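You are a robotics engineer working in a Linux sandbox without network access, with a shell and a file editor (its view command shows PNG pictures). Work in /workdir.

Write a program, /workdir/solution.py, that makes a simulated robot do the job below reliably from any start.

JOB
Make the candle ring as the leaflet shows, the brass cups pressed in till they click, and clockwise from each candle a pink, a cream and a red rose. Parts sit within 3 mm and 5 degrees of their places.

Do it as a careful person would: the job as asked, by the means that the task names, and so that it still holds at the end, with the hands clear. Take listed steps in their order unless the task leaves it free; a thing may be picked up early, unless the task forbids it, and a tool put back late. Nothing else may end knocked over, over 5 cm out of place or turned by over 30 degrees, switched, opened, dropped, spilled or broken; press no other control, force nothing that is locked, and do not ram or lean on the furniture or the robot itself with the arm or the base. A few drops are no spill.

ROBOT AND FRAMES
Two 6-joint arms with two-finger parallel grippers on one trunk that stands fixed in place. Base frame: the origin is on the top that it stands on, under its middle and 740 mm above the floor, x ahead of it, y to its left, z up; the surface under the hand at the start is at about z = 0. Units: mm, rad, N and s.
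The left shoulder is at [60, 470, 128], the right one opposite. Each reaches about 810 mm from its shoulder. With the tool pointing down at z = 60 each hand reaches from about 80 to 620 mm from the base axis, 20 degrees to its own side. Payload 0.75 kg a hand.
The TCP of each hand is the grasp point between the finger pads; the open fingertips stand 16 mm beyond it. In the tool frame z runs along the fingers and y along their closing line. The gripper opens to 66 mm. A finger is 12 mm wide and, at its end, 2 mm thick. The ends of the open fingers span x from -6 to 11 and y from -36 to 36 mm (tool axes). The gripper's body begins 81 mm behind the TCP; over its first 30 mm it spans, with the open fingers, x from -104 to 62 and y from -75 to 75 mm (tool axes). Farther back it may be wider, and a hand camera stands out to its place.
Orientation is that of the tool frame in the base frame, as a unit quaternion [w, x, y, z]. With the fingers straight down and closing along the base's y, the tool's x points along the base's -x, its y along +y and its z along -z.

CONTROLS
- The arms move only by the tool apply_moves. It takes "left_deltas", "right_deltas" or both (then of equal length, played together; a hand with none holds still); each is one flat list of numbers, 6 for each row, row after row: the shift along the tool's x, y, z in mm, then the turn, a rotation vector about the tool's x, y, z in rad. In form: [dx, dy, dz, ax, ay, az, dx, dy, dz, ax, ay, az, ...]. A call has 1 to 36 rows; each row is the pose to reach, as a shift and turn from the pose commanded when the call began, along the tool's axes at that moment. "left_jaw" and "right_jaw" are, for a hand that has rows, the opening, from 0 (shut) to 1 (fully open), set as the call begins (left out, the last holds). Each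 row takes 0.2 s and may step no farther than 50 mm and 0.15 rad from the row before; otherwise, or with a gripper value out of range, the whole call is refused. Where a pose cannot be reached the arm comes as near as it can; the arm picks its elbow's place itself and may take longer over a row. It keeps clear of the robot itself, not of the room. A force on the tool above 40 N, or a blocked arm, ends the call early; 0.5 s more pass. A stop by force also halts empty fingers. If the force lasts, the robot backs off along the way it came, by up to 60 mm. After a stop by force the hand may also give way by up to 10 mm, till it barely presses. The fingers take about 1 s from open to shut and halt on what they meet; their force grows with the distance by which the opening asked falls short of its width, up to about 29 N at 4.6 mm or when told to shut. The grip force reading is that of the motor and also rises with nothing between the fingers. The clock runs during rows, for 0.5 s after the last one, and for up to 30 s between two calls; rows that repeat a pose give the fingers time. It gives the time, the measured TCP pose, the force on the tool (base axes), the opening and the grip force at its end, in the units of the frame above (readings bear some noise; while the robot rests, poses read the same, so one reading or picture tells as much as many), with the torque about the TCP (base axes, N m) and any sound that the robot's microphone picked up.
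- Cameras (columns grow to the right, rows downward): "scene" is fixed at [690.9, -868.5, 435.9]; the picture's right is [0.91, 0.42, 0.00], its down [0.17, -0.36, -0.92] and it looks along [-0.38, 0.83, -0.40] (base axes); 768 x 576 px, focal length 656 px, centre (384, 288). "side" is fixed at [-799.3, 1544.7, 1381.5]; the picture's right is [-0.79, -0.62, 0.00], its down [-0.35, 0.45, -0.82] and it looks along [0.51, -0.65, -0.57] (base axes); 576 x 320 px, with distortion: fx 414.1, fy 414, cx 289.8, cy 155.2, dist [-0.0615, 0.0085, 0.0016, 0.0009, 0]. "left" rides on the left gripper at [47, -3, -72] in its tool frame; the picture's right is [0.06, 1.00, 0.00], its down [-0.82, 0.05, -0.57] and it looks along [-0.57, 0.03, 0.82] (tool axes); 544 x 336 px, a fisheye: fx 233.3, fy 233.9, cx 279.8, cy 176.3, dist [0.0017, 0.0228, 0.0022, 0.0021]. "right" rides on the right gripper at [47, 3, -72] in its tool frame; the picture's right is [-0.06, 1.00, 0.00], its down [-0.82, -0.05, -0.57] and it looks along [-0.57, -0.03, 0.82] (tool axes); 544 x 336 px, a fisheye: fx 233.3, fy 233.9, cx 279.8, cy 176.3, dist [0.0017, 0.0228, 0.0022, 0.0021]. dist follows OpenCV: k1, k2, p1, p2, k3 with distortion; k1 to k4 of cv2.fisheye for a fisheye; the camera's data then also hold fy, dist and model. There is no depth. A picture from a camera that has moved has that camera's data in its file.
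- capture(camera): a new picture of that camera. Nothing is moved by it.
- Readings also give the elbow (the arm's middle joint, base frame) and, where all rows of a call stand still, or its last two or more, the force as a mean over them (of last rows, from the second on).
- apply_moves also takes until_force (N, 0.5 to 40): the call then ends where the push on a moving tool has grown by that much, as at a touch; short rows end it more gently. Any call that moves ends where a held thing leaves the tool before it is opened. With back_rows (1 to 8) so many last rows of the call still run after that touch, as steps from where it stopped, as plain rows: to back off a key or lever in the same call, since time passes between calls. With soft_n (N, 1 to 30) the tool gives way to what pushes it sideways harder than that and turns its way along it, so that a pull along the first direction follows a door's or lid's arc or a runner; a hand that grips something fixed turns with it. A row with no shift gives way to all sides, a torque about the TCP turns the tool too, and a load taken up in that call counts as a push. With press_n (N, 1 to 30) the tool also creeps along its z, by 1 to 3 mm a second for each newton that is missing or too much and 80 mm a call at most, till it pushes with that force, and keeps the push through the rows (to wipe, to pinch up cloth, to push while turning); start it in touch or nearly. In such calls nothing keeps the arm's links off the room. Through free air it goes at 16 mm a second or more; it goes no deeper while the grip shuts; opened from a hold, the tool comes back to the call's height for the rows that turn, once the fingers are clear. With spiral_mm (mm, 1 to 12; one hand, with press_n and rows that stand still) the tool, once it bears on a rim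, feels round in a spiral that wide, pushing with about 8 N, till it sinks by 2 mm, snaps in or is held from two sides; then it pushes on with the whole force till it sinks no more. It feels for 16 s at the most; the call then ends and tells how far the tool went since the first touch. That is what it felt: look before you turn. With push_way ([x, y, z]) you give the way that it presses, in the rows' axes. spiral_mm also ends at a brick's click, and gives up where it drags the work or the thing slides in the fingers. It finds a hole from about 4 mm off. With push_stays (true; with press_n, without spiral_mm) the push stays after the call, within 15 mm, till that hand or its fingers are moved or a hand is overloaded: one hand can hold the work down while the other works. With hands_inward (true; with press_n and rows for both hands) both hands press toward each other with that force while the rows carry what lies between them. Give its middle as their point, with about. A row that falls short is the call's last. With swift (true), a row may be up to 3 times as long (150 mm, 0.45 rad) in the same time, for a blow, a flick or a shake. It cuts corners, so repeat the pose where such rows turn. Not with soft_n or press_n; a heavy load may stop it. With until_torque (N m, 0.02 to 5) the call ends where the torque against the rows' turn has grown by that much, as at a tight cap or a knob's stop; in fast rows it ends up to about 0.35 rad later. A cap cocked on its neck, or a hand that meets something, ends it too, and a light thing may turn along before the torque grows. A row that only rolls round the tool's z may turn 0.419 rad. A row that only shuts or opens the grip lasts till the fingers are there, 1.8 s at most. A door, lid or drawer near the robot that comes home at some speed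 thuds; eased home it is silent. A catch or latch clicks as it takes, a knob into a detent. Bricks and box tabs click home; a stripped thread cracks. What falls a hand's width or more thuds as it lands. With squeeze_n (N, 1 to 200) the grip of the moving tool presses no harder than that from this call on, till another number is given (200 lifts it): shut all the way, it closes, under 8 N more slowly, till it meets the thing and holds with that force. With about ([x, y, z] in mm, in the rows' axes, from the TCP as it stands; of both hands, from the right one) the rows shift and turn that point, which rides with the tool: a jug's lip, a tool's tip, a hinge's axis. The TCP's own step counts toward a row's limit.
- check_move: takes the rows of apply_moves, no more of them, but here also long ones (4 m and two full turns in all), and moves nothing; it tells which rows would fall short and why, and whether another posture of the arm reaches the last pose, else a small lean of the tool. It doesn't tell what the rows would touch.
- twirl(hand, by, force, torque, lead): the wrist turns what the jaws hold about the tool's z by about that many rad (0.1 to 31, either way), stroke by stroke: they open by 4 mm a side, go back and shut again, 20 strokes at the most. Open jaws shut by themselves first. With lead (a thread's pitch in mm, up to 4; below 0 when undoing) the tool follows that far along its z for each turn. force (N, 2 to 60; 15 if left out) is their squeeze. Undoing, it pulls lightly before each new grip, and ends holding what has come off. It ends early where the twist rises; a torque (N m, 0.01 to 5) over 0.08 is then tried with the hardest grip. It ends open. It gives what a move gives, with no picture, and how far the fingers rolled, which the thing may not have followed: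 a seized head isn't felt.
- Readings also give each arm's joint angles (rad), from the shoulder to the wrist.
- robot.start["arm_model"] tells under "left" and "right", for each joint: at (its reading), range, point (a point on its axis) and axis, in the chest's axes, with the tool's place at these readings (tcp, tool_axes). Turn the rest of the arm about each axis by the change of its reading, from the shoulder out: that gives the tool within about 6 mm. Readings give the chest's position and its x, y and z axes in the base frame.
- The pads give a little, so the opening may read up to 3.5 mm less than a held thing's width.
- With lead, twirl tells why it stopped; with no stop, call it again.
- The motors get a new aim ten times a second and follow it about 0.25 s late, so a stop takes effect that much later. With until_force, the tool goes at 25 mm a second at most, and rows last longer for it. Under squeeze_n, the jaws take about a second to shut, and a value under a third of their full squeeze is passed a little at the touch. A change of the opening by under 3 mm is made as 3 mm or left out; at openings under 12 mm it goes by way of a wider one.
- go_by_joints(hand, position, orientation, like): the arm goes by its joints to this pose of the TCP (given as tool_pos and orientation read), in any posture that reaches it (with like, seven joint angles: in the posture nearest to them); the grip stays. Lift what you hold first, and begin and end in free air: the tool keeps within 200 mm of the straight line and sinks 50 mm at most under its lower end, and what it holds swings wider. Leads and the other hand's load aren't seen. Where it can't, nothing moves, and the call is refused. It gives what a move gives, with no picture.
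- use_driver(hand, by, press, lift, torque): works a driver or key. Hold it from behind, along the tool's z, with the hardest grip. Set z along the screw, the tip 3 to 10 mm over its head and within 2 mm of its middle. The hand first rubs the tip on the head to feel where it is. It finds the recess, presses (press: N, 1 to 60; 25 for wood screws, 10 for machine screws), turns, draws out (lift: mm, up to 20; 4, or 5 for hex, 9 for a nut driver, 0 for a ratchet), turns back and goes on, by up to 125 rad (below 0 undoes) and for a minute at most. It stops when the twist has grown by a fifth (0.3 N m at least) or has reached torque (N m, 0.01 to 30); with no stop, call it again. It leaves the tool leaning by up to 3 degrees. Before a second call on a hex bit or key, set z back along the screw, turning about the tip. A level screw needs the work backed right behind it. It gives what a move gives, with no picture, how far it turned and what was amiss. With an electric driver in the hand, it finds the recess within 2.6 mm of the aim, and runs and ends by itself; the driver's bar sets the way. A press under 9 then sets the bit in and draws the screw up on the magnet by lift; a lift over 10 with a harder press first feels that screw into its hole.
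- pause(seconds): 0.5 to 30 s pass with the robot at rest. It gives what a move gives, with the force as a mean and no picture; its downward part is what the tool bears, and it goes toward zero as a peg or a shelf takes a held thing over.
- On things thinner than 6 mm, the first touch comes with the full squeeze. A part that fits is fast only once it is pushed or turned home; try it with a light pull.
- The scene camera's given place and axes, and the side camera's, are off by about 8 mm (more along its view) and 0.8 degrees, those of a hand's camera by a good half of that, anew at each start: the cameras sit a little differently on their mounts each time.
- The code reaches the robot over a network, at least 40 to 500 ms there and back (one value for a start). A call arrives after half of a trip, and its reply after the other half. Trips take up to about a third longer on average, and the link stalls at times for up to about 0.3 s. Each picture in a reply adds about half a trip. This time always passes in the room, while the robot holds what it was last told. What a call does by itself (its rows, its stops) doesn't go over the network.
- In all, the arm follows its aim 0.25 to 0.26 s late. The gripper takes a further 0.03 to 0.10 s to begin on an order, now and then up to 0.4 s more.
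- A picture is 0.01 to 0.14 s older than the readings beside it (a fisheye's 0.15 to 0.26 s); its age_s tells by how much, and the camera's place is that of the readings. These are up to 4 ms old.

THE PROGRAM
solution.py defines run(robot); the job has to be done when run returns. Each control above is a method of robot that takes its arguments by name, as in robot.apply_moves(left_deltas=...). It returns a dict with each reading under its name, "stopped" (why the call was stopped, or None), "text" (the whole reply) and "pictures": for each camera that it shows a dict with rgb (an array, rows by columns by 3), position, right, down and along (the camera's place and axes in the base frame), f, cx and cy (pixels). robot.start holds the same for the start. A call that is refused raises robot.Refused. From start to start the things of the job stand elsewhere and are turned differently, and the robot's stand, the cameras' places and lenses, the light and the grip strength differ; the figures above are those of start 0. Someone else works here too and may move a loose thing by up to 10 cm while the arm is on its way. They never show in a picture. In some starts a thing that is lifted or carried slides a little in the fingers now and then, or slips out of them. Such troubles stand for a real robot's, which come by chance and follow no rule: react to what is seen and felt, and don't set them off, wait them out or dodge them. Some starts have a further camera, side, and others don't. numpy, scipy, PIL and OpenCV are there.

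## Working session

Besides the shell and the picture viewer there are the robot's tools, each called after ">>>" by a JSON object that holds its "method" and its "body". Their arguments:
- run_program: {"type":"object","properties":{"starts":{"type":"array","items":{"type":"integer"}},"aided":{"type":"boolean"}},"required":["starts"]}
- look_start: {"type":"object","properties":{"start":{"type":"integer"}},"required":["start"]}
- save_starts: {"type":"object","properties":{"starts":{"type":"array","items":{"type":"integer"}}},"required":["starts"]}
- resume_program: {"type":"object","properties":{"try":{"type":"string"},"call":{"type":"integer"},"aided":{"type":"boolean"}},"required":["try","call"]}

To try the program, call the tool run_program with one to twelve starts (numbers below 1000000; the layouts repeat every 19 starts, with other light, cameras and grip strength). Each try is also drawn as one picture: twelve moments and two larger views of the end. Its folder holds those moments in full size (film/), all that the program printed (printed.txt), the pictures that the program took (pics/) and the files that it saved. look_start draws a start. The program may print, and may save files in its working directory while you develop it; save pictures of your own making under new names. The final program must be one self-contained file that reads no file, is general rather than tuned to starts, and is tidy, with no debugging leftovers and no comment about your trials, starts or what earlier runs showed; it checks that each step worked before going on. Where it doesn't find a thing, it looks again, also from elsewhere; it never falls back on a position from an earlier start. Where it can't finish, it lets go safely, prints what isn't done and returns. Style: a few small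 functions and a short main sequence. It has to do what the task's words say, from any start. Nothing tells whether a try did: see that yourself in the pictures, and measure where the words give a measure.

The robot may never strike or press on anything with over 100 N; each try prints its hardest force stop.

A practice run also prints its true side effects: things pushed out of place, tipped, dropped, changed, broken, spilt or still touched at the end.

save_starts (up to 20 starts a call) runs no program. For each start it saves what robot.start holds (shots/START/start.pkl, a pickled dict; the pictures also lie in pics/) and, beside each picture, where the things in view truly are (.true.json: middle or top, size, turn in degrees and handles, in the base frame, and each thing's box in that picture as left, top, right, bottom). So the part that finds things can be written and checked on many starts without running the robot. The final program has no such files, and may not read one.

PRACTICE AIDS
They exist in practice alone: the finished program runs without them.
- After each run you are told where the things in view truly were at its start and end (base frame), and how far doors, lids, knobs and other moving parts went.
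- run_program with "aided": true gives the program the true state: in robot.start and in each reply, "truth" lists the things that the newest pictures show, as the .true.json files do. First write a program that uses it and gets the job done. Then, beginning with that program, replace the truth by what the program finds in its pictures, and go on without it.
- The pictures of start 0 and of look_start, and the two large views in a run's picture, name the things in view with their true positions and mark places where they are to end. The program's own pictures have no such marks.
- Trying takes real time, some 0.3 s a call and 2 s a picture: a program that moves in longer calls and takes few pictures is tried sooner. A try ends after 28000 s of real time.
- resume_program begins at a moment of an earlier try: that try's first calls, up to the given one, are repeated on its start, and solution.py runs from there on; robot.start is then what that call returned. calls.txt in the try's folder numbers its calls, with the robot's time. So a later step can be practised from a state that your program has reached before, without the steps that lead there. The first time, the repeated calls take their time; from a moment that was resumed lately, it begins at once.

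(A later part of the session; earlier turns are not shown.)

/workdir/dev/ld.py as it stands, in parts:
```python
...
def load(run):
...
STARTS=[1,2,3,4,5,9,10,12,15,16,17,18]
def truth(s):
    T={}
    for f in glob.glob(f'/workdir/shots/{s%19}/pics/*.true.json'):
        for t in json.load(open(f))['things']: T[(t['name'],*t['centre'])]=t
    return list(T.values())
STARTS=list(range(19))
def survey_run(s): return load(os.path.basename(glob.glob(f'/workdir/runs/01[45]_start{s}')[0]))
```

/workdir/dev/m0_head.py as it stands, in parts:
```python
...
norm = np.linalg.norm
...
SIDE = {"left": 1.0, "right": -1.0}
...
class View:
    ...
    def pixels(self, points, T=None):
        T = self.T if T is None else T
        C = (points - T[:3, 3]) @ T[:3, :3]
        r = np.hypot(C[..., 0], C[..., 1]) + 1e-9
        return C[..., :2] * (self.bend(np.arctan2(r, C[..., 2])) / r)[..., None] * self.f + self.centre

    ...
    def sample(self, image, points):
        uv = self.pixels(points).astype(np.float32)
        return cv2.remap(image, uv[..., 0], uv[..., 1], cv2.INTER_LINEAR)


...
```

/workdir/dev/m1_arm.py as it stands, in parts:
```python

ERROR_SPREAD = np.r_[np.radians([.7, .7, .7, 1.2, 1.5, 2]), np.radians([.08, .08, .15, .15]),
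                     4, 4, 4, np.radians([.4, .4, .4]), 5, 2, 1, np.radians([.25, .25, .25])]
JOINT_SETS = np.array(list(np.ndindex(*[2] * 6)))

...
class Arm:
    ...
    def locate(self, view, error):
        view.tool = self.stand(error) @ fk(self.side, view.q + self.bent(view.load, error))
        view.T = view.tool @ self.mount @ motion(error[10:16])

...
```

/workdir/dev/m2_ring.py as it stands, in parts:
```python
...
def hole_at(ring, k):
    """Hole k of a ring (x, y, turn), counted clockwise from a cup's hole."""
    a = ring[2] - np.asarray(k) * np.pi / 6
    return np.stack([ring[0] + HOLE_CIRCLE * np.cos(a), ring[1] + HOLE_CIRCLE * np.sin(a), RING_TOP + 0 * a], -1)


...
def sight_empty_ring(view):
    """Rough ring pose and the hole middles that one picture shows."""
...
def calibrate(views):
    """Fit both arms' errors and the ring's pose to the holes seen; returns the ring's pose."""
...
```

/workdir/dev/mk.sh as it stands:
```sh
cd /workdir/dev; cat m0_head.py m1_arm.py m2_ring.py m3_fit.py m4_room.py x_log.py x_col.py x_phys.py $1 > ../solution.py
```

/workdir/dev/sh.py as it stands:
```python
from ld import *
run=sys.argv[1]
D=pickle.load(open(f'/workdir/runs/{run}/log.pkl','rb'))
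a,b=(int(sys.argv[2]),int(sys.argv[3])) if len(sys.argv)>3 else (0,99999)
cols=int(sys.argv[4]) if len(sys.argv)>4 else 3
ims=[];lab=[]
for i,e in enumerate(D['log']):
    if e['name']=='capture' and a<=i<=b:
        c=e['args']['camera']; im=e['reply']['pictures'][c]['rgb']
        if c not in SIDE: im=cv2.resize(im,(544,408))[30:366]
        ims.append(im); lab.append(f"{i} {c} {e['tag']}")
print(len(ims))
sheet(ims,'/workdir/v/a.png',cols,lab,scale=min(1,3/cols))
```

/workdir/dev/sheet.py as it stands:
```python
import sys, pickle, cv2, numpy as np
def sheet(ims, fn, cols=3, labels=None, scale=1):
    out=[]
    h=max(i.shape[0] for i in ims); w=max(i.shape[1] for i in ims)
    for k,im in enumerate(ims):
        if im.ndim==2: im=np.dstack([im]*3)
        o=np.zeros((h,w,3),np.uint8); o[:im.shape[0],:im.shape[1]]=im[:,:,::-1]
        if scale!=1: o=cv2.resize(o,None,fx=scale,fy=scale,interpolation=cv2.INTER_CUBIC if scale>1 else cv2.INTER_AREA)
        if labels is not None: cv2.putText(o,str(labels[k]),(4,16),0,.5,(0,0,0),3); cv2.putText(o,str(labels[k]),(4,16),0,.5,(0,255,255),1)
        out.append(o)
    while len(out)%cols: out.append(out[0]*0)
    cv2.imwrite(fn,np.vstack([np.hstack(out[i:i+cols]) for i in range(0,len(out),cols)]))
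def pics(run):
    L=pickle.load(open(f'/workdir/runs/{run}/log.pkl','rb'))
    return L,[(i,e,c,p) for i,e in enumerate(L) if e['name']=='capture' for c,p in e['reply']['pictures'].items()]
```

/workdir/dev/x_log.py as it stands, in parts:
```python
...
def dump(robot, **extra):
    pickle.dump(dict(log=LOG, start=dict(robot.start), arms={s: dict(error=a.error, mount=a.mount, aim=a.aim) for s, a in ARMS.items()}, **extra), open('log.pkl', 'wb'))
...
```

```bash
cd /workdir/dev; cat > t.py <<'E'
from ld import *
E=[]
for s in STARTS:
    D=survey_run(s)
    for side in SIDE: E.append(D['arm'][side].error.copy())
E=np.array(E); E[:,:10]*=57.3; E[:,13:16]*=57.3; E[:,19:]*=57.3
print(E[:,:16]); print('mean',E.mean(0)); print('sd',E.std(0))
E
python t.py
```

```text
[[  0.51   0.16  -0.12  -0.81  -1.57   2.6    0.    -0.03  -0.11   0.03   6.2   -0.83   1.36  -0.57  -0.17  -0.31]
 [ -0.1    0.05   0.4   -0.33   0.09   1.02   0.01  -0.01  -0.02  -0.03   0.52  -2.95  -3.97   0.02  -0.3   -0.16]
 [ -0.36   0.38   0.06   1.74   0.04  -2.22  -0.    -0.12  -0.01  -0.01   2.02   1.43   1.82  -0.01   0.57   0.49]
 [  0.2    0.07  -0.05  -1.47  -0.71  -3.15   0.     0.     0.01  -0.02  -3.02   4.01   4.83   0.     0.14  -0.03]
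 [ -1.15  -0.23  -0.01   3.39   2.24  -0.74   0.    -0.03  -0.19   0.01   4.01  -1.01   3.19   0.1   -0.33  -0.23]
 [ -0.33  -0.03   0.07   2.31  -1.64  -2.35   0.     0.05   0.06  -0.11  -3.95   2.03  -5.26   0.74   0.02  -0.06]
 [  1.     0.25  -0.    -3.68  -1.18  -0.85   0.03   0.08  -0.01  -0.13   4.03   0.41   9.53  -0.22  -0.15  -0.1 ]
 [  1.01   1.44  -0.2   -3.4   -0.42   2.82   0.01  -0.16  -0.36   0.07   1.81  -4.46  -3.02  -0.16   0.16   0.23]
 [  0.11  -0.25  -0.14  -0.54   1.15  -4.73   0.01  -0.01  -0.04   0.02   1.66  -1.78   2.43  -0.42  -0.3    0.  ]
 [ -0.17   0.09   0.12   0.63   0.69  -1.21  -0.01   0.01   0.04  -0.05   0.46   1.56  -9.37  -0.37   0.44   0.25]
 [ -0.18  -0.06   0.3   -0.07  -0.99  -2.75   0.01  -0.    -0.21  -0.01   1.42  -0.76   9.78  -0.23   0.21   0.27]
 [ -0.24  -0.21   0.2    1.35  -1.53  -0.71   0.    -0.04   0.04  -0.03  -4.84   1.04 -16.01  -0.31   0.3    0.23]
 [ -0.59  -0.1   -0.5    1.59   1.1    1.46   0.     0.03   0.08   0.04   8.53   1.14  -7.59   0.2   -0.    -0.16]
 [ -0.08   0.08  -0.2    0.84  -0.79   1.6   -0.01  -0.02  -0.17   0.    -1.21   0.16   2.33  -0.33   0.26   0.27]
 [ -0.64  -0.26   0.41   3.51  -0.31   2.17   0.02  -0.1    0.06  -0.07  -0.39  -2.23  -0.38  -0.3   -0.05  -0.14]
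 [  0.23   0.52   0.05  -2.21   0.23   1.24   0.02  -0.1   -0.52   0.07  -1.47  -0.42  -1.2   -0.1    0.39   0.35]
 [ -0.44   0.15  -0.1    1.24   2.91  -0.59   0.01  -0.    -0.13   0.11   0.87  -1.27 -10.82   0.04   0.17   0.14]
 [  1.08   0.36   0.4   -3.21  -1.14  -2.59  -0.01  -0.09  -0.11   0.     4.9   -1.31   1.26  -0.16   0.19  -0.04]
 [  0.3    0.33   0.09  -0.84  -1.37   0.07  -0.    -0.08  -0.05   0.     1.73   1.84   0.24   0.06  -0.22  -0.18]
 [  0.02  -0.06  -0.26  -0.21   0.12  -0.86   0.    -0.08   0.09   0.    -0.61  -2.23  -2.92   0.11  -0.22  -0.19]
 [  0.69   0.3    0.26  -3.57  -0.02   2.42  -0.01   0.01   0.    -0.05  -0.48   1.99   3.6    0.    -0.15  -0.22]
 [  0.59  -0.19   0.24  -1.26  -0.87   2.25   0.    -0.05   0.    -0.03   3.91   3.92   6.46  -0.02  -0.04   0.04]
 [  1.14   0.57  -0.19  -6.61   1.6    1.1   -0.01  -0.04  -0.12   0.06  -0.1   -2.38   5.22  -0.02   0.13   0.04]
 [  0.13   0.35  -0.04   2.04  -0.92   0.06  -0.01  -0.    -0.17   0.08  -0.89   1.37   9.01  -0.06  -0.09  -0.05]
 [  0.73   0.09   0.17  -2.98  -1.84   0.97   0.01   0.01  -0.18  -0.03  -3.82  -6.82   5.05   0.02  -0.13  -0.1 ]
 [ -0.71   0.13   0.04   2.79   0.57  -1.97  -0.    -0.04  -0.05  -0.06   4.65  -2.27  -4.89  -0.07  -0.15  -0.25]
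 [  0.35  -0.51  -0.19  -1.29  -1.07  -0.49   0.04   0.06  -0.27   0.08   4.69  -2.45  -5.8    0.18  -0.14  -0.12]
 [ -0.3   -0.03   0.16   1.28  -0.6    0.42  -0.01  -0.06  -0.    -0.04  -0.21   3.33  -0.7    0.21   0.18   0.15]
 [  0.42   0.    -0.38  -0.72   1.26   3.4   -0.02  -0.01   0.    -0.01   1.51  -1.07   1.9   -0.26  -0.19  -0.32]
 [  0.51   0.11   0.45  -2.3    0.69  -0.3    0.02   0.01  -0.06   0.02  -1.21   0.72   3.81   0.08  -0.16  -0.11]
 [ -1.29  -0.25  -0.61   6.59  -0.36   1.31   0.01   0.04  -0.13   0.08   1.92   2.73  -4.33  -0.1    0.23   0.08]
 [ -1.11  -0.08   0.56   1.82   1.13  -2.75   0.01   0.     0.1   -0.05  -0.17  -1.27  -1.68  -0.35   0.04  -0.1 ]
 [ -0.66  -0.12   0.64   2.13  -0.97  -6.51   0.01  -0.01  -0.07  -0.19   3.39  -5.52  -6.48  -0.16   0.09   0.34]
 [ -0.37  -0.01  -0.2    1.32  -0.72   0.05   0.01   0.02  -0.05  -0.02   4.73   3.44  -4.64   0.02  -0.01  -0.05]
 [ -0.42   0.46   0.11   0.86   2.35  -0.92   0.     0.08   0.05  -0.12   1.05   2.1    6.33   0.57   0.06   0.07]
 [  1.14   0.55  -0.29  -3.28  -0.59   0.67  -0.02  -0.     0.07  -0.1    0.37   1.8    3.38  -0.03   0.11   0.1 ]
 [ -1.03   0.1   -0.32   2.27   1.78  -0.11  -0.03   0.01   0.05  -0.06  -5.28   0.36   2.18  -0.34  -0.07   0.01]
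 [ -0.49  -0.37  -0.02   2.87  -1.29  -2.9    0.03  -0.     0.02  -0.03   3.59  -0.05  -2.58  -0.43  -0.34  -0.42]]
mean [-0.01  0.1   0.02  0.05 -0.08 -0.34  0.   -0.02 -0.06 -0.02  1.06 -0.15 -0.21 -0.07  0.01 -0.01 -0.   -0.   -0.11 -0.   -0.05  0.01]
sd [0.66 0.34 0.28 2.56 1.21 2.14 0.01 0.05 0.13 0.06 3.04 2.48 5.69 0.25 0.22 0.2  2.39 1.44 0.59 0.13 0.24 0.08]
```

```bash
cd /workdir/dev; python - <<'E'
s=open('m1_arm.py').read()
old=s[s.index('ERROR_SPREAD ='):s.index('JOINT_SETS')]
new='''ERROR_SPREAD = np.r_[np.radians([.5, .5, .5, 3.5, 2, 3]), np.radians([.05, .08, .2, .15]),
                     4, 4, 7, np.radians([.4, .4, .4]), 5, 2, 1, np.radians([.25, .25, .25])]
'''
open('m1_arm.py','w').write(s.replace(old,new))
E
cat > recal.py <<'E'
from ld import *
import time
out={}
for s in STARTS:
    D=survey_run(s); V=list(D['V'].values())
    for a in D['arm'].values(): a.error=a.error*0
    for v in V: v.arm.locate(v,v.arm.error)
    t=time.time(); ring=calibrate(V); tr=[t for t in truth(s) if 'ring' in t['name']][0]
    print(s, ring[:2]-tr['centre'][:2], D['ring'][:2]-tr['centre'][:2], round(time.time()-t,1))
    out[s]=(ring,{k:a.error for k,a in D['arm'].items()})
pickle.dump(out,open('recal.pkl','wb'))
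E=np.array([e for s in out for e in out[s][1].values()]); E[:,:10]*=57.3; E[:,13:16]*=57.3; E[:,19:]*=57.3
print('mean',E.mean(0)); print('sd',E.std(0))
E
python recal.py
```

```text
calibration 20 0.15054670290378272
0 [ 2.25 -0.83] [ 2.23 -1.28] 4.6
calibration 18 0.19027926000623047
1 [ 2.19 -2.97] [ 2.21 -2.57] 5.4
calibration 19 0.1790592830310218
2 [-1.98  0.46] [-1.97  1.13] 4.6
calibration 22 0.29812136528626404
3 [2.73 0.81] [2.75 0.89] 5.4
calibration 19 0.1343550779885372
4 [-3.    0.71] [-3.01  0.55] 4.4
calibration 20 0.14787105708984266
5 [3.58 2.77] [3.57 2.76] 5.1
calibration 21 0.1684467773487483
6 [0.74 0.24] [0.73 0.6 ] 4.5
calibration 20 0.2549488329198225
7 [ 0.88 -4.79] [ 0.87 -4.15] 5.3
calibration 21 0.17030072561209714
8 [-3.69 -1.91] [-3.57 -0.79] 4.5
calibration 23 0.1883085255218429
9 [3.17 0.5 ] [3.18 0.29] 4.7
calibration 21 0.128144456975966
10 [0.7  2.33] [0.68 2.24] 4.6
calibration 23 0.46794996346844775
11 [0.15 8.44] [0.05 7.72] 5.2
calibration 23 0.16249458913385204
12 [2.98 4.03] [2.9  3.09] 4.7
calibration 21 0.25537760912876095
13 [3.59 2.27] [3.55 1.89] 4.9
calibration 21 0.18905327490225524
14 [-4.01 -2.07] [-4.02 -2.05] 4.3
calibration 21 0.16236186560315272
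15 [-1.7  -4.49] [-1.66 -4.41] 4.6
calibration 23 0.22563093193904835
16 [ 2.21 -0.04] [2.24 0.16] 4.6
calibration 23 0.23206618067747548
17 [-4.14 -1.7 ] [-3.88 -0.81] 5.5
calibration 16 0.17194595165494714
18 [-0.57  1.74] [-0.56  2.17] 5.1
mean [-0.01  0.09  0.03  0.05 -0.08 -0.35  0.   -0.02 -0.08 -0.02  1.06 -0.12 -0.26 -0.07  0.01 -0.01  0.    0.   -0.14 -0.   -0.05  0.01]
sd [0.55 0.29 0.25 2.56 1.21 2.19 0.01 0.05 0.17 0.06 3.04 2.46 5.74 0.26 0.23 0.19 3.23 1.46 0.6  0.13 0.23 0.14]
```

```bash
cd /workdir/dev; cat >> ld.py <<'E'
_survey_run=survey_run
def survey_run(s):
    D=_survey_run(s); ring,E=pickle.load(open('/workdir/dev/recal.pkl','rb'))[s]
    for k,a in D['arm'].items(): a.error=E[k]
    for v in D['V'].values(): v.arm.locate(v,v.arm.error)
    D['ring']=ring
    return D
E
cat > t.py <<'E'
from ld import *
data=[]
for s in STARTS:
    D=survey_run(s); V=list(D['V'].values()); ring=D['ring']
    for side in SIDE:
        a=D['arm'][side]; R=[];JE=[];JQ=[];F=[];prev=None
        for v in V:
            if v.arm is not a: continue
            way=np.zeros(6) if prev is None else np.sign(v.q-prev); prev=v.q
            f=sight_empty_ring(v)
            if not f: continue
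            H=f[1]; k=norm(H[:,None]-hole_at(ring,np.arange(12)),axis=2).argmin(1); uv=v.pixels(H); P=hole_at(ring,k)
            r=(v.pixels(P)-uv).ravel(); J=[]
            for j in range(22):
                e=a.error.copy(); e[j]+=ERROR_SPREAD[j]*.01; a.locate(v,e); J.append(((v.pixels(P)-uv).ravel()-r)/.01)
            a.locate(v,a.error); J=np.array(J).T
            R.append(r); JE.append(J); F.append((v.q,v.load,way,len(r)))
        data.append((s,side,np.concatenate(R),np.concatenate(JE),F,a.error/ERROR_SPREAD))
pickle.dump(data,open('res.pkl','wb'))
E
python t.py; cat > t2.py <<'E'
from ld import *
data=pickle.load(open('res.pkl','rb'))
def fit(d,feats):
    s,side,r,J,F,e=d
    X=[J]
    for j,f,sd in feats:
        val=np.concatenate([np.full(n,f(q,np.r_[0,l,0],w)) for q,l,w,n in F]); X.append((J[:,j]/ERROR_SPREAD[j]*val*np.radians(sd))[:,None])
    X=np.hstack(X); n=X.shape[1]; w=1/.15/(1+(r/.6)**2)**.5
    A=np.r_[X*w[:,None],np.eye(n)]; b=-np.r_[r*w,e,np.zeros(n-22)]
    x=np.linalg.lstsq(A,b,rcond=None)[0]
    return np.sum((A@x-b)**2)+np.linalg.slogdet(A.T@A)[1],x[22:],np.sqrt(np.mean((r+X@x)**2))
base=[fit(d,[]) for d in data]
print(np.array([b[2] for b in base]))
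for j in range(6):
  for name,f,sd in [('way',lambda q,l,w:w[j],.1),('sign',lambda q,l,w:np.tanh(l[j]/.02),.15),('q',lambda q,l,w:q[j],.5),('q2',lambda q,l,w:q[j]**2,.3),('load',lambda q,l,w:l[j],.5)]:
    R=[fit(d,[(j,f,sd)]) for d in data]; g=np.array([b[0]-r[0] for b,r in zip(base,R)])
    print(j+1,name,'gain total %.0f  median %.1f  s11 %.0f'%(g.sum(),np.median(g),g[22]),'coef mean %.3f sd %.3f'%(np.mean([r[1][0]*sd for r in R]),np.std([r[1][0]*sd for r in R])))
E
python t2.py
```

```text
[0.18 0.11 0.25 0.12 0.24 0.19 0.32 0.31 0.16 0.12 0.17 0.13 0.2  0.15 0.27 0.28 0.18 0.15 0.25 0.13 0.13 0.13 0.24 0.14 0.19 0.15 0.37 0.16 0.22 0.18 0.21 0.13 0.21
 0.25 0.28 0.21 0.19 0.16]
1 way gain total -33  median -3.5  s11 -3 coef mean -0.001 sd 0.009
1 sign gain total 0  median 0.0  s11 0 coef mean 0.000 sd 0.000
1 q gain total -16  median -3.2  s11 9 coef mean -0.041 sd 0.099
1 q2 gain total -26  median -3.3  s11 4 coef mean -0.014 sd 0.051
1 load gain total 0  median 0.0  s11 0 coef mean 0.000 sd 0.000
2 way gain total 25  median -3.3  s11 -5 coef mean 0.003 sd 0.019
2 sign gain total -1  median -0.1  s11 -0 coef mean 0.013 sd 0.031
2 q gain total -39  median -1.4  s11 2 coef mean 0.070 sd 0.164
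2 q2 gain total 211  median 1.7  s11 25 coef mean 0.189 sd 0.342
2 load gain total -171  median -4.6  s11 -5 coef mean 0.001 sd 0.015
3 way gain total 81  median -1.4  s11 36 coef mean -0.003 sd 0.011
3 sign gain total -2  median -0.1  s11 -0 coef mean 0.004 sd 0.025
3 q gain total -11  median -3.2  s11 -1 coef mean 0.022 sd 0.079
3 q2 gain total -46  median -4.0  s11 4 coef mean 0.012 sd 0.025
3 load gain total -26  median -2.6  s11 -2 coef mean -0.058 sd 0.155
4 way gain total -30  median -3.7  s11 -4 coef mean 0.000 sd 0.011
4 sign gain total 2  median -2.3  s11 -1 coef mean -0.002 sd 0.023
4 q gain total 145  median -1.1  s11 -3 coef mean 0.016 sd 0.200
4 q2 gain total 167  median -0.4  s11 -1 coef mean 0.059 sd 0.314
4 load gain total -2  median -1.5  s11 -1 coef mean -0.143 sd 0.235
5 way gain total 103  median -1.6  s11 16 coef mean -0.005 sd 0.015
5 sign gain total 286  median -2.8  s11 12 coef mean -0.009 sd 0.029
5 q gain total 154  median -2.2  s11 0 coef mean -0.032 sd 0.141
5 q2 gain total 88  median -3.8  s11 -2 coef mean -0.006 sd 0.042
5 load gain total -29  median -1.5  s11 -2 coef mean -0.091 sd 0.183
6 way gain total 77  median -3.1  s11 16 coef mean 0.005 sd 0.023
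6 sign gain total 0  median 0.0  s11 0 coef mean 0.000 sd 0.000
6 q gain total -138  median -6.1  s11 11 coef mean 0.002 sd 0.030
6 q2 gain total 3  median -3.3  s11 20 coef mean -0.009 sd 0.029
6 load gain total 0  median 0.0  s11 0 coef mean 0.000 sd 0.000
```

```bash
cd /workdir/dev; cat > t.py <<'E'
from ld import *
out=[]
for s in STARTS:
    D=survey_run(s); V=list(D['V'].values()); T=truth(s)
    off=np.r_[D['ring'][:2]-[t for t in T if 'ring' in t['name']][0]['centre'][:2],0]
    for side in SIDE:
        W=[v for v in V if v.arm.side==side]
        px=np.concatenate([v.rgb[:200:4,60:480:4].reshape(-1,3) for v in W]).astype(float)
        ok=(px.min(1)>60)&(px.max(1)<250); tint=np.exp(np.median(np.log(px[ok]/px[ok,1:2]),0))
        row=[]
        for t in T:
            if 'rose' not in t['name']: continue
            c=np.array(t['centre'],float)+off; az=np.radians(t['yaw']+90); ti=np.radians(t.get('tilt',0))
            a=np.array([np.sin(ti)*np.cos(az),np.sin(ti)*np.sin(az),-np.cos(ti)]); h=c-21*a
            S=[]
            for v in W:
                if norm(h-v.T[:3,3])>380: continue
                uv=v.pixels(h+np.random.default_rng(0).normal(size=(40,3))*5).round().astype(int)
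                if uv.min()<5 or uv[:,0].max()>520 or uv[:,1].max()>140: continue
                S.append(v.rgb[uv[:,1],uv[:,0]])
            if not S: continue
            S=np.concatenate(S)/tint; r,g,b=S.T
            A=(r-g)/(r+g+12);B=(g-b)/(g+b+12)
            row.append((np.median(A),np.median(B),np.percentile(B,15),np.median(r)))
        row=np.array(sorted(row))
        print(s,side,tint,np.median(px[ok,1]),ok.mean().round(2),' '.join('%.2f/%.2f/%d'%(x[0],x[1],x[3]) for x in row))
E
python t.py
```

```text
0 left [1.09 1.   0.83] 189.0 0.7 -0.02/0.08/148 0.01/0.07/226 0.07/0.18/38 0.24/-0.14/205 0.27/-0.13/193 0.40/-0.13/32 0.82/-0.51/92 0.83/-0.56/133 0.84/-0.56/118
0 right [1.01 1.   0.89] 210.0 0.72 0.03/0.11/178 0.34/-0.17/145 0.81/-0.54/143
1 left [1.07 1.   0.84] 204.0 0.61 0.00/0.06/233 0.01/0.08/226 0.02/0.09/175 0.25/-0.14/236 0.27/-0.14/204 0.37/-0.14/44 0.66/-0.21/36 0.82/-0.54/139 0.82/-0.56/149
1 right [1.04 1.   0.87] 212.0 0.69 0.34/-0.16/77 0.82/-0.54/126 0.83/-0.57/140
2 left [1.05 1.   0.84] 199.0 0.74 0.02/0.10/193 0.03/0.11/167 0.07/0.20/48 0.27/-0.12/199 0.28/-0.12/166 0.31/-0.13/155 0.79/-0.50/139 0.81/-0.53/135 0.84/-0.56/120
2 right [1.04 1.   0.92] 182.0 0.77 0.03/0.12/119 0.77/-0.47/111
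3 left [1.08 1.   0.84] 192.0 0.61 -0.00/0.08/235 0.02/0.10/200 0.06/0.15/55 0.27/-0.14/222 0.31/-0.16/174 0.36/-0.14/53 0.80/-0.50/113 0.80/-0.46/87 0.81/-0.53/122
3 right [1.11 1.   0.85] 184.0 0.74 0.26/-0.14/224 0.30/-0.16/189 0.34/-0.15/95 0.78/-0.48/119
4 left [0.98 1.   0.92] 193.0 0.75 0.02/0.09/211 0.02/0.10/175 0.04/0.11/160 0.26/-0.14/213 0.29/-0.14/186 0.30/-0.14/158 0.82/-0.56/126 0.82/-0.56/141 0.83/-0.57/135
4 right [1.01 1.   0.91] 207.0 0.75 0.03/0.09/198 0.81/-0.55/125
5 left [1.07 1.   0.84] 174.0 0.73 0.02/0.09/194 0.02/0.09/182 0.02/0.10/193 0.27/-0.14/194 0.28/-0.13/197 0.28/-0.13/187 0.42/0.00/11 0.82/-0.54/107 0.82/-0.54/104
5 right [1.02 1.   0.89] 195.0 0.77 0.03/0.10/185 0.04/0.12/175 0.79/-0.47/113
6 left [1.06 1.   0.86] 179.0 0.75 0.01/0.08/205 0.01/0.08/193 0.02/0.09/208 0.26/-0.13/198 0.26/-0.14/203 0.27/-0.14/192 0.57/-0.09/20 0.81/-0.51/95 0.82/-0.56/118
6 right [1.   1.   0.89] 201.0 0.76 0.02/0.09/207 0.28/-0.14/184 0.67/-0.29/34 0.83/-0.56/113
7 left [1.03 1.   0.83] 180.0 0.75 0.01/0.07/208 0.03/0.09/180 0.04/0.14/61 0.26/-0.13/188 0.30/-0.15/158 0.32/-0.15/140 0.53/-0.10/132 0.65/-0.18/23 0.82/-0.52/94
7 right [1.04 1.   0.87] 182.0 0.75 0.69/-0.28/36
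8 left [1.03 1.   0.86] 194.0 0.78 0.01/0.02/124 0.01/0.08/207 0.01/0.08/225 0.02/0.08/224 0.26/-0.13/222 0.29/-0.14/191 0.81/-0.54/129 0.82/-0.54/122 0.82/-0.55/119
8 right [1.05 1.   0.85] 168.0 0.74 0.01/0.02/157 0.03/0.09/148 0.82/-0.56/106
9 left [1.01 1.   0.87] 198.0 0.72 -0.00/0.03/171 0.02/0.09/190 0.03/0.10/215 0.03/0.11/175 0.25/-0.14/226 0.28/-0.14/208 0.55/-0.15/18 0.78/-0.50/137 0.83/-0.55/125
9 right [1.03 1.   0.88] 192.0 0.76 0.02/0.09/218
10 left [0.97 1.   0.92] 195.0 0.73 0.02/0.09/214 0.03/0.10/207 0.04/0.13/128 0.24/-0.12/210 0.29/-0.12/167 0.36/-0.14/50 0.48/-0.08/15 0.80/-0.49/85 0.82/-0.53/104
10 right [1.05 1.   0.88] 193.0 0.68 0.03/0.10/216 0.34/-0.15/99
11 left [1.07 1.   0.84] 185.0 0.75 0.01/0.03/144 0.02/0.10/196 0.03/0.10/181 0.07/0.17/51 0.28/-0.14/197 0.30/-0.13/161 0.78/-0.45/74 0.79/-0.43/84 0.83/-0.53/98
11 right [1.08 1.   0.84] 189.0 0.69 0.01/0.03/191 0.04/0.11/115 0.27/-0.14/213 0.30/-0.14/91
12 left [1.07 1.   0.85] 182.0 0.78 0.02/0.09/198 0.02/0.08/195 0.06/0.15/57 0.27/-0.14/193 0.29/-0.14/168 0.29/-0.14/150 0.79/-0.48/94 0.81/-0.54/123 0.82/-0.55/129
12 right [1.04 1.   0.87] 185.0 0.76 0.02/0.08/206 0.27/-0.13/194 0.72/-0.38/106 0.81/-0.52/100
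13 left [1.05 1.   0.85] 196.0 0.69 0.00/0.07/239 0.01/0.07/228 0.01/0.08/214 0.25/-0.13/220 0.26/-0.13/217 0.27/-0.14/220 0.42/0.00/24 0.81/-0.51/118 0.81/-0.56/147
13 right [1.02 1.   0.88] 206.0 0.74 0.02/0.08/220 0.04/0.15/146
14 left [1.06 1.   0.84] 201.0 0.68 0.02/0.09/216 0.02/0.08/205 0.03/0.11/163 0.24/-0.12/224 0.26/-0.13/212 0.30/-0.13/173 0.54/-0.04/17 0.59/-0.15/24 0.80/-0.51/119
14 right [1.05 1.   0.85] 207.0 0.65 0.72/-0.31/50
15 left [1.09 1.   0.85] 187.0 0.66 0.01/0.07/222 0.02/0.09/210 0.02/0.10/198 0.26/-0.14/208 0.27/-0.13/202 0.31/-0.14/130 0.78/-0.48/91 0.81/-0.53/124 0.82/-0.56/129
15 right [1.1  1.   0.86] 175.0 0.73 0.28/-0.13/179 0.29/-0.14/173 0.78/-0.48/111 0.79/-0.49/116
16 left [1.06 1.   0.86] 108.0 0.66 0.01/0.09/120 0.02/0.09/119 0.07/0.22/24 0.30/-0.14/103 0.36/-0.14/62 0.39/-0.12/20 0.63/-0.17/37 0.73/-0.32/50 0.76/-0.33/47
16 right [1.05 1.   0.86] 188.0 0.72 0.02/0.08/204 0.04/0.11/100 0.27/-0.12/199 0.34/-0.15/98 0.47/-0.08/13
17 left [1.07 1.   0.84] 189.0 0.69 0.01/0.08/227 0.02/0.09/207 0.03/0.10/191 0.26/-0.14/213 0.27/-0.13/171 0.29/-0.13/167 0.53/-0.12/16 0.73/-0.29/109 0.80/-0.48/72
17 right [1.05 1.   0.87] 193.0 0.71 0.02/0.10/223 0.26/-0.13/192 0.73/-0.33/57 0.81/-0.54/137
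18 left [1.02 1.   0.88] 204.0 0.63 -0.01/0.06/250 0.01/0.07/215 0.02/0.08/234 0.23/-0.13/234 0.28/-0.13/210 0.28/-0.13/186 0.81/-0.53/100 0.81/-0.55/151 0.82/-0.56/127
18 right [1.04 1.   0.86] 118.0 0.2 -0.01/-0.08/244 0.73/-0.39/221 0.76/-0.37/99
```

```bash
cd /workdir/dev; cat > t.py <<'E'
from ld import *
import time
s=int(sys.argv[1]); D=survey_run(s); V=list(D['V'].values())
for side in SIDE:
    W=[v for v in V if v.arm.side==side]
    px=np.concatenate([v.rgb[:200:4,60:480:4].reshape(-1,3) for v in W]).astype(float)
    ok=(px.min(1)>60)&(px.max(1)<250); tint=np.exp(np.median(np.log(px[ok]/px[ok,1:2]),0)); L0=np.percentile(px[:,1],75)
    free=cv2.erode((np.max([v.rgb.max(2) for v in W],0)>.7*L0).astype(np.float32),np.ones((5,5)))
    for v in W: v.wb=np.dstack([v.rgb/tint*200/L0,free]).astype(np.float32)
ims=[];ims2=[]
for z in (8,25):
    X,Y=np.meshgrid(np.arange(640,-70,-1.5),np.arange(620,-620,-1.5),indexing='ij'); P=np.stack([X,Y,0*X+z],-1)
    S=[]
    for v in V:
        x=v.sample(v.wb,P); x[(x[...,3]<.9)|(norm(P-v.T[:3,3],axis=-1)>420)]=np.nan; S.append(x[...,:3].astype(np.float16))
    S=np.sort(np.array(S),0); n=(~np.isnan(S[...,0])).sum(0)
    M=np.nan_to_num(np.take_along_axis(S,(n//2)[None,...,None],0)[0]).astype(np.float32)
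    r,g,b=np.moveaxis(M,-1,0); A=(r-g)/(r+g+12);B=(g-b)/(g+b+12)
    ims+=[M.clip(0,255).astype(np.uint8),(np.dstack([128+A*900+B*900,128-A*900+B*900,128-B*900])).clip(0,255).astype(np.uint8)]
sheet(ims,'/workdir/v/a.png',2)
E
python t.py 4
```

```text
(no output)
```

View /workdir/v/a.png

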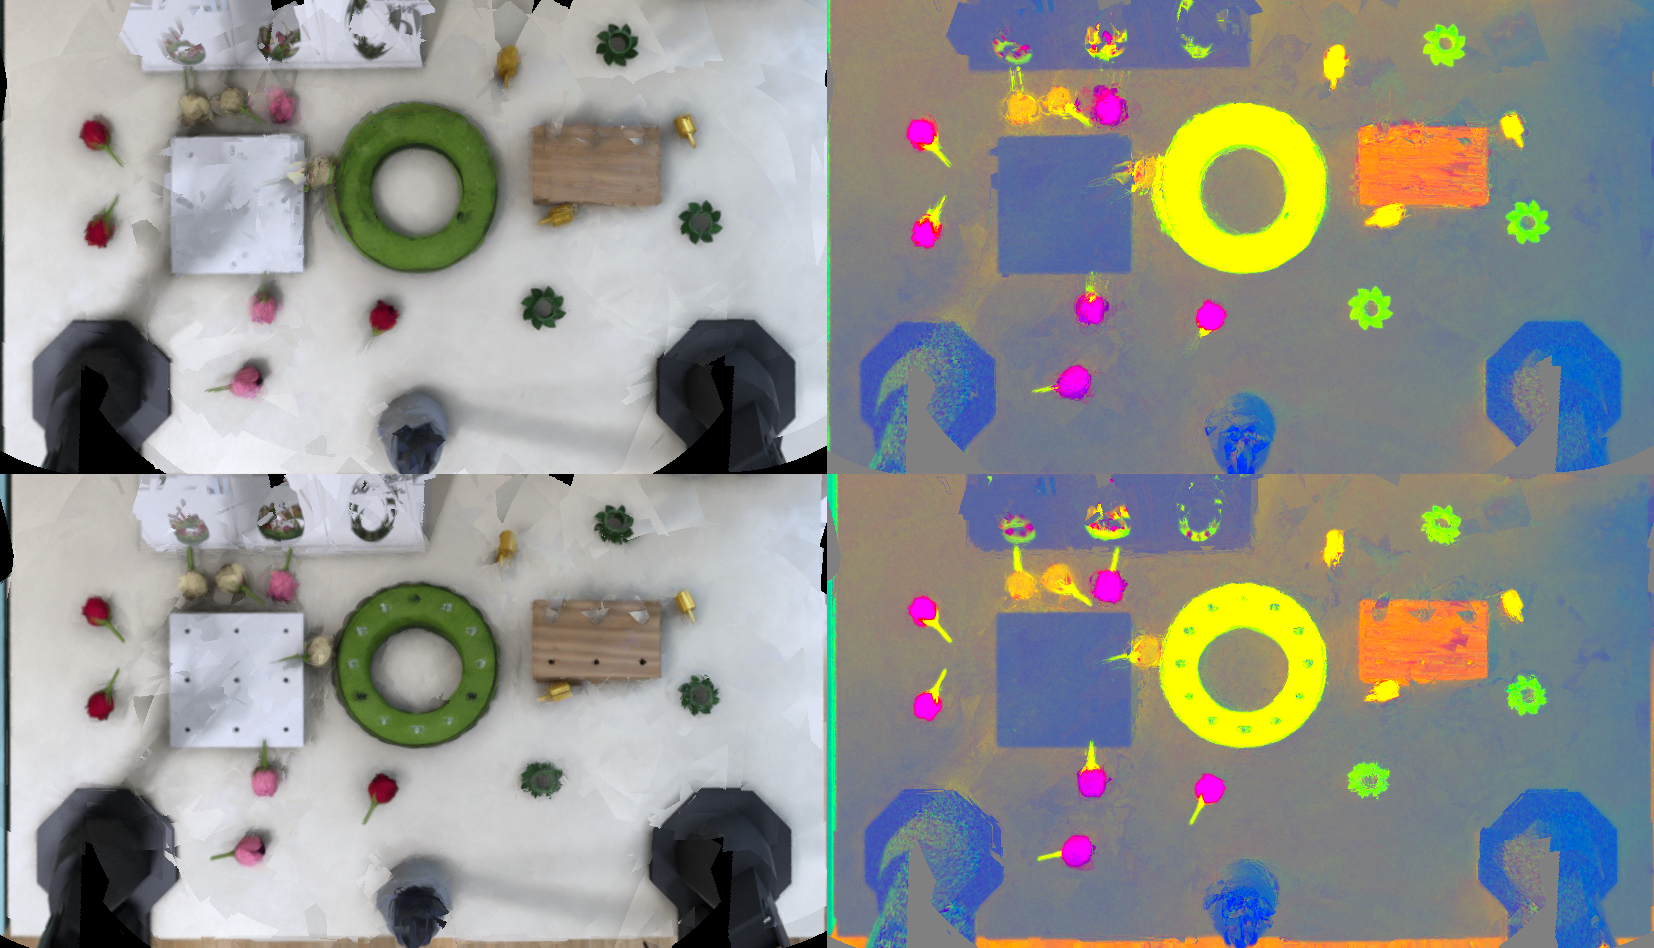

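```bash
cd /workdir/dev; cat > ortho.py <<'E'
from ld import *
def ortho(V,z,step=2.2):
    for side in SIDE:
        W=[v for v in V if v.arm.side==side]
        px=np.concatenate([v.rgb[:200:4,60:480:4].reshape(-1,3) for v in W]).astype(float)
        ok=(px.min(1)>60)&(px.max(1)<250); tint=np.exp(np.median(np.log(px[ok]/px[ok,1:2]),0)); L0=np.percentile(px[:,1],75)
        free=cv2.erode((np.max([v.rgb.max(2) for v in W],0)>.7*L0).astype(np.float32),np.ones((5,5)))
        for v in W: v.wb=np.dstack([v.rgb/tint*200/L0,free]).astype(np.float32)
    X,Y=np.meshgrid(np.arange(620,-50,-step),np.arange(600,-600,-step),indexing='ij'); P=np.stack([X,Y,0*X+z],-1)
    S=[]
    for v in V:
        x=v.sample(v.wb,P); x[(x[...,3]<.9)|(norm(P-v.T[:3,3],axis=-1)>420)]=np.nan; S.append(x[...,:3])
    S=np.sort(np.array(S),0); n=(~np.isnan(S[...,0])).sum(0)
    return np.nan_to_num(np.take_along_axis(S,(n//2)[None,...,None],0)[0]).clip(0,255).astype(np.uint8)
if __name__=='__main__':
    ims=[ortho(list(survey_run(s)['V'].values()),23) for s in STARTS]
    pickle.dump(ims,open('ortho.pkl','wb'))
    sheet(ims[:10],'/workdir/v/a.png',3,STARTS[:10]); sheet(ims[10:],'/workdir/v/b.png',3,STARTS[10:])
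E
python ortho.py
```

```text
(no output)
```

View /workdir/v/a.png

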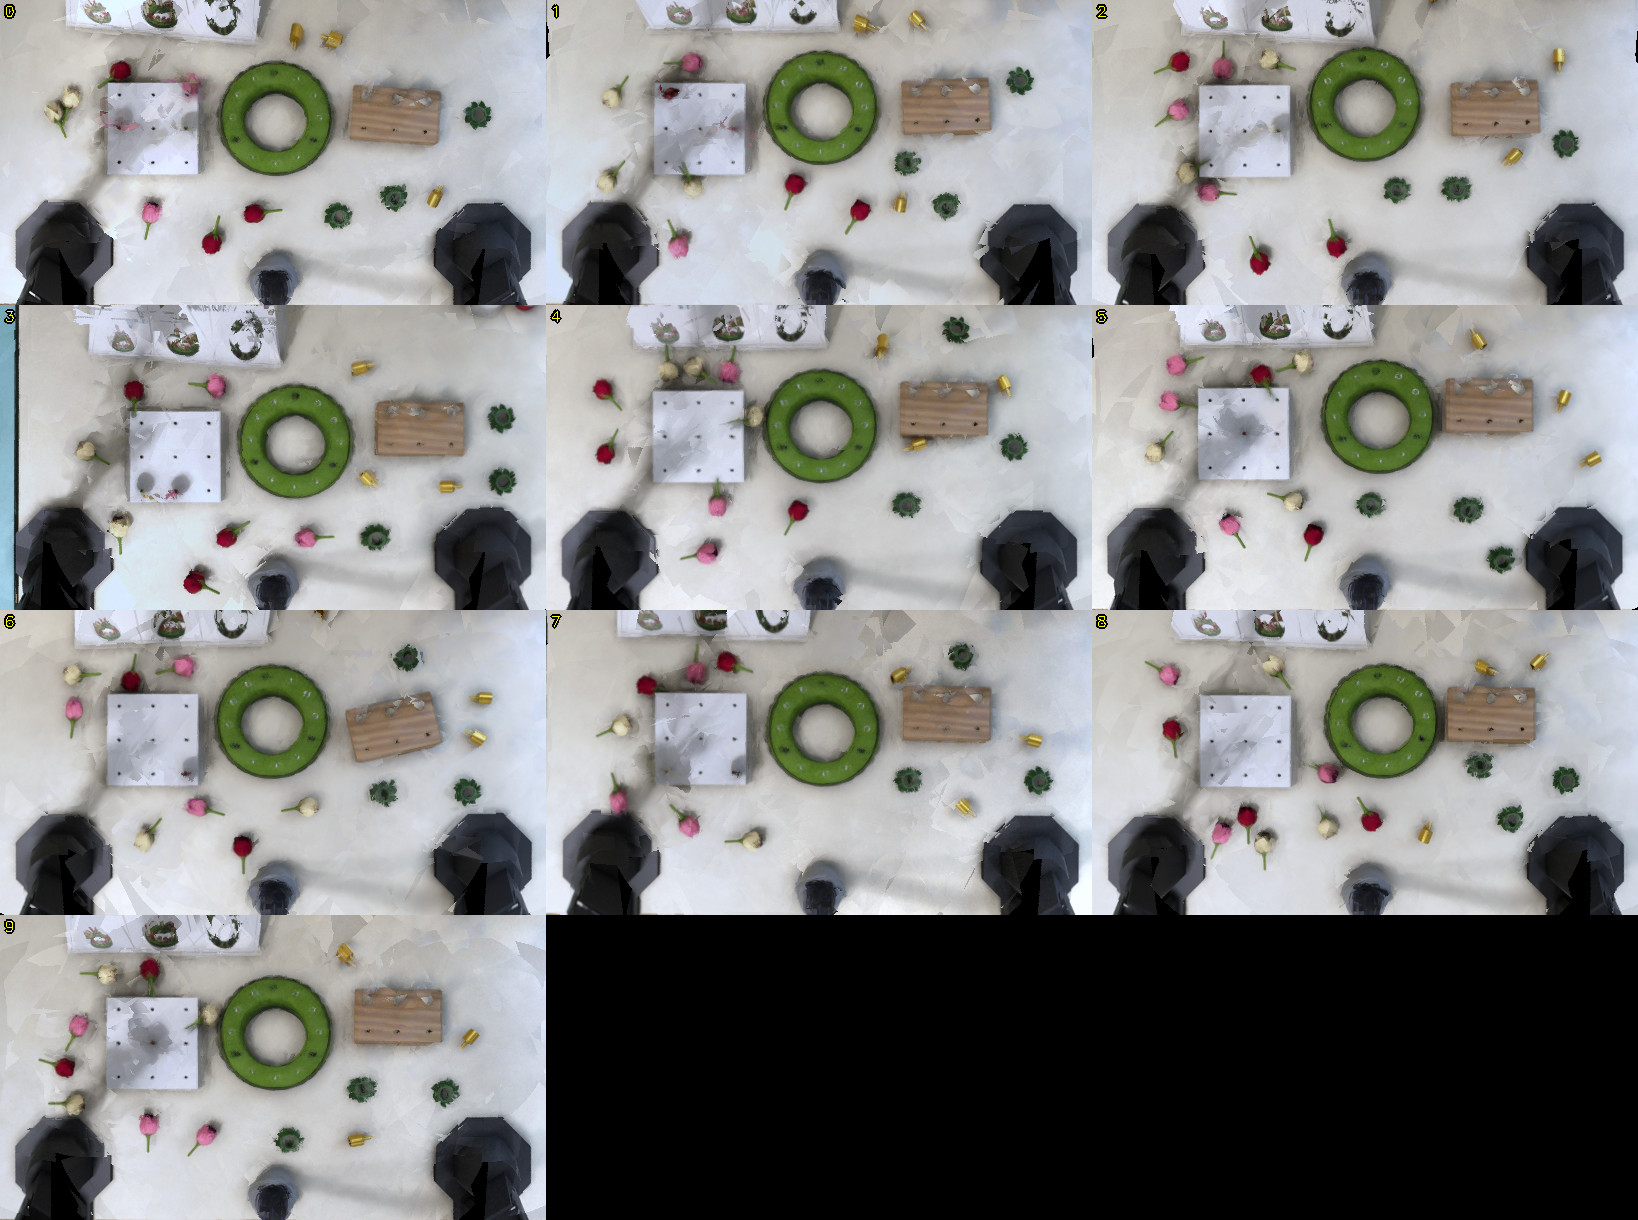

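View /workdir/v/b.png

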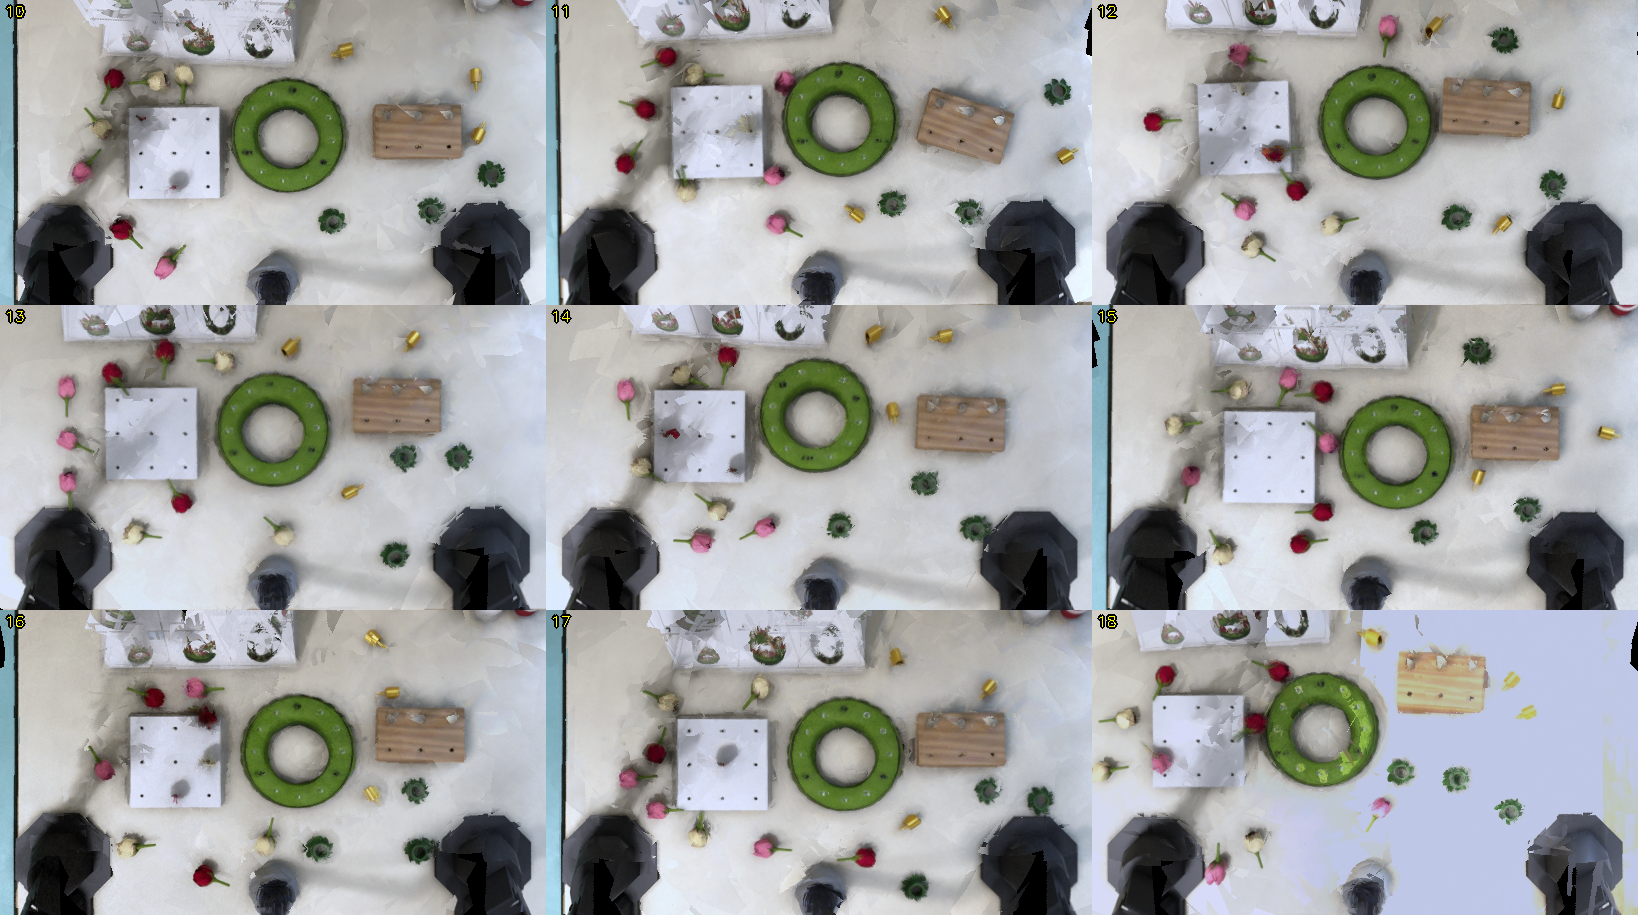

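```bash
cd /workdir/dev; rm -f ../v/a.png ../v/b.png; python sh.py 012_start0 0 999 4
```

```text
28
```

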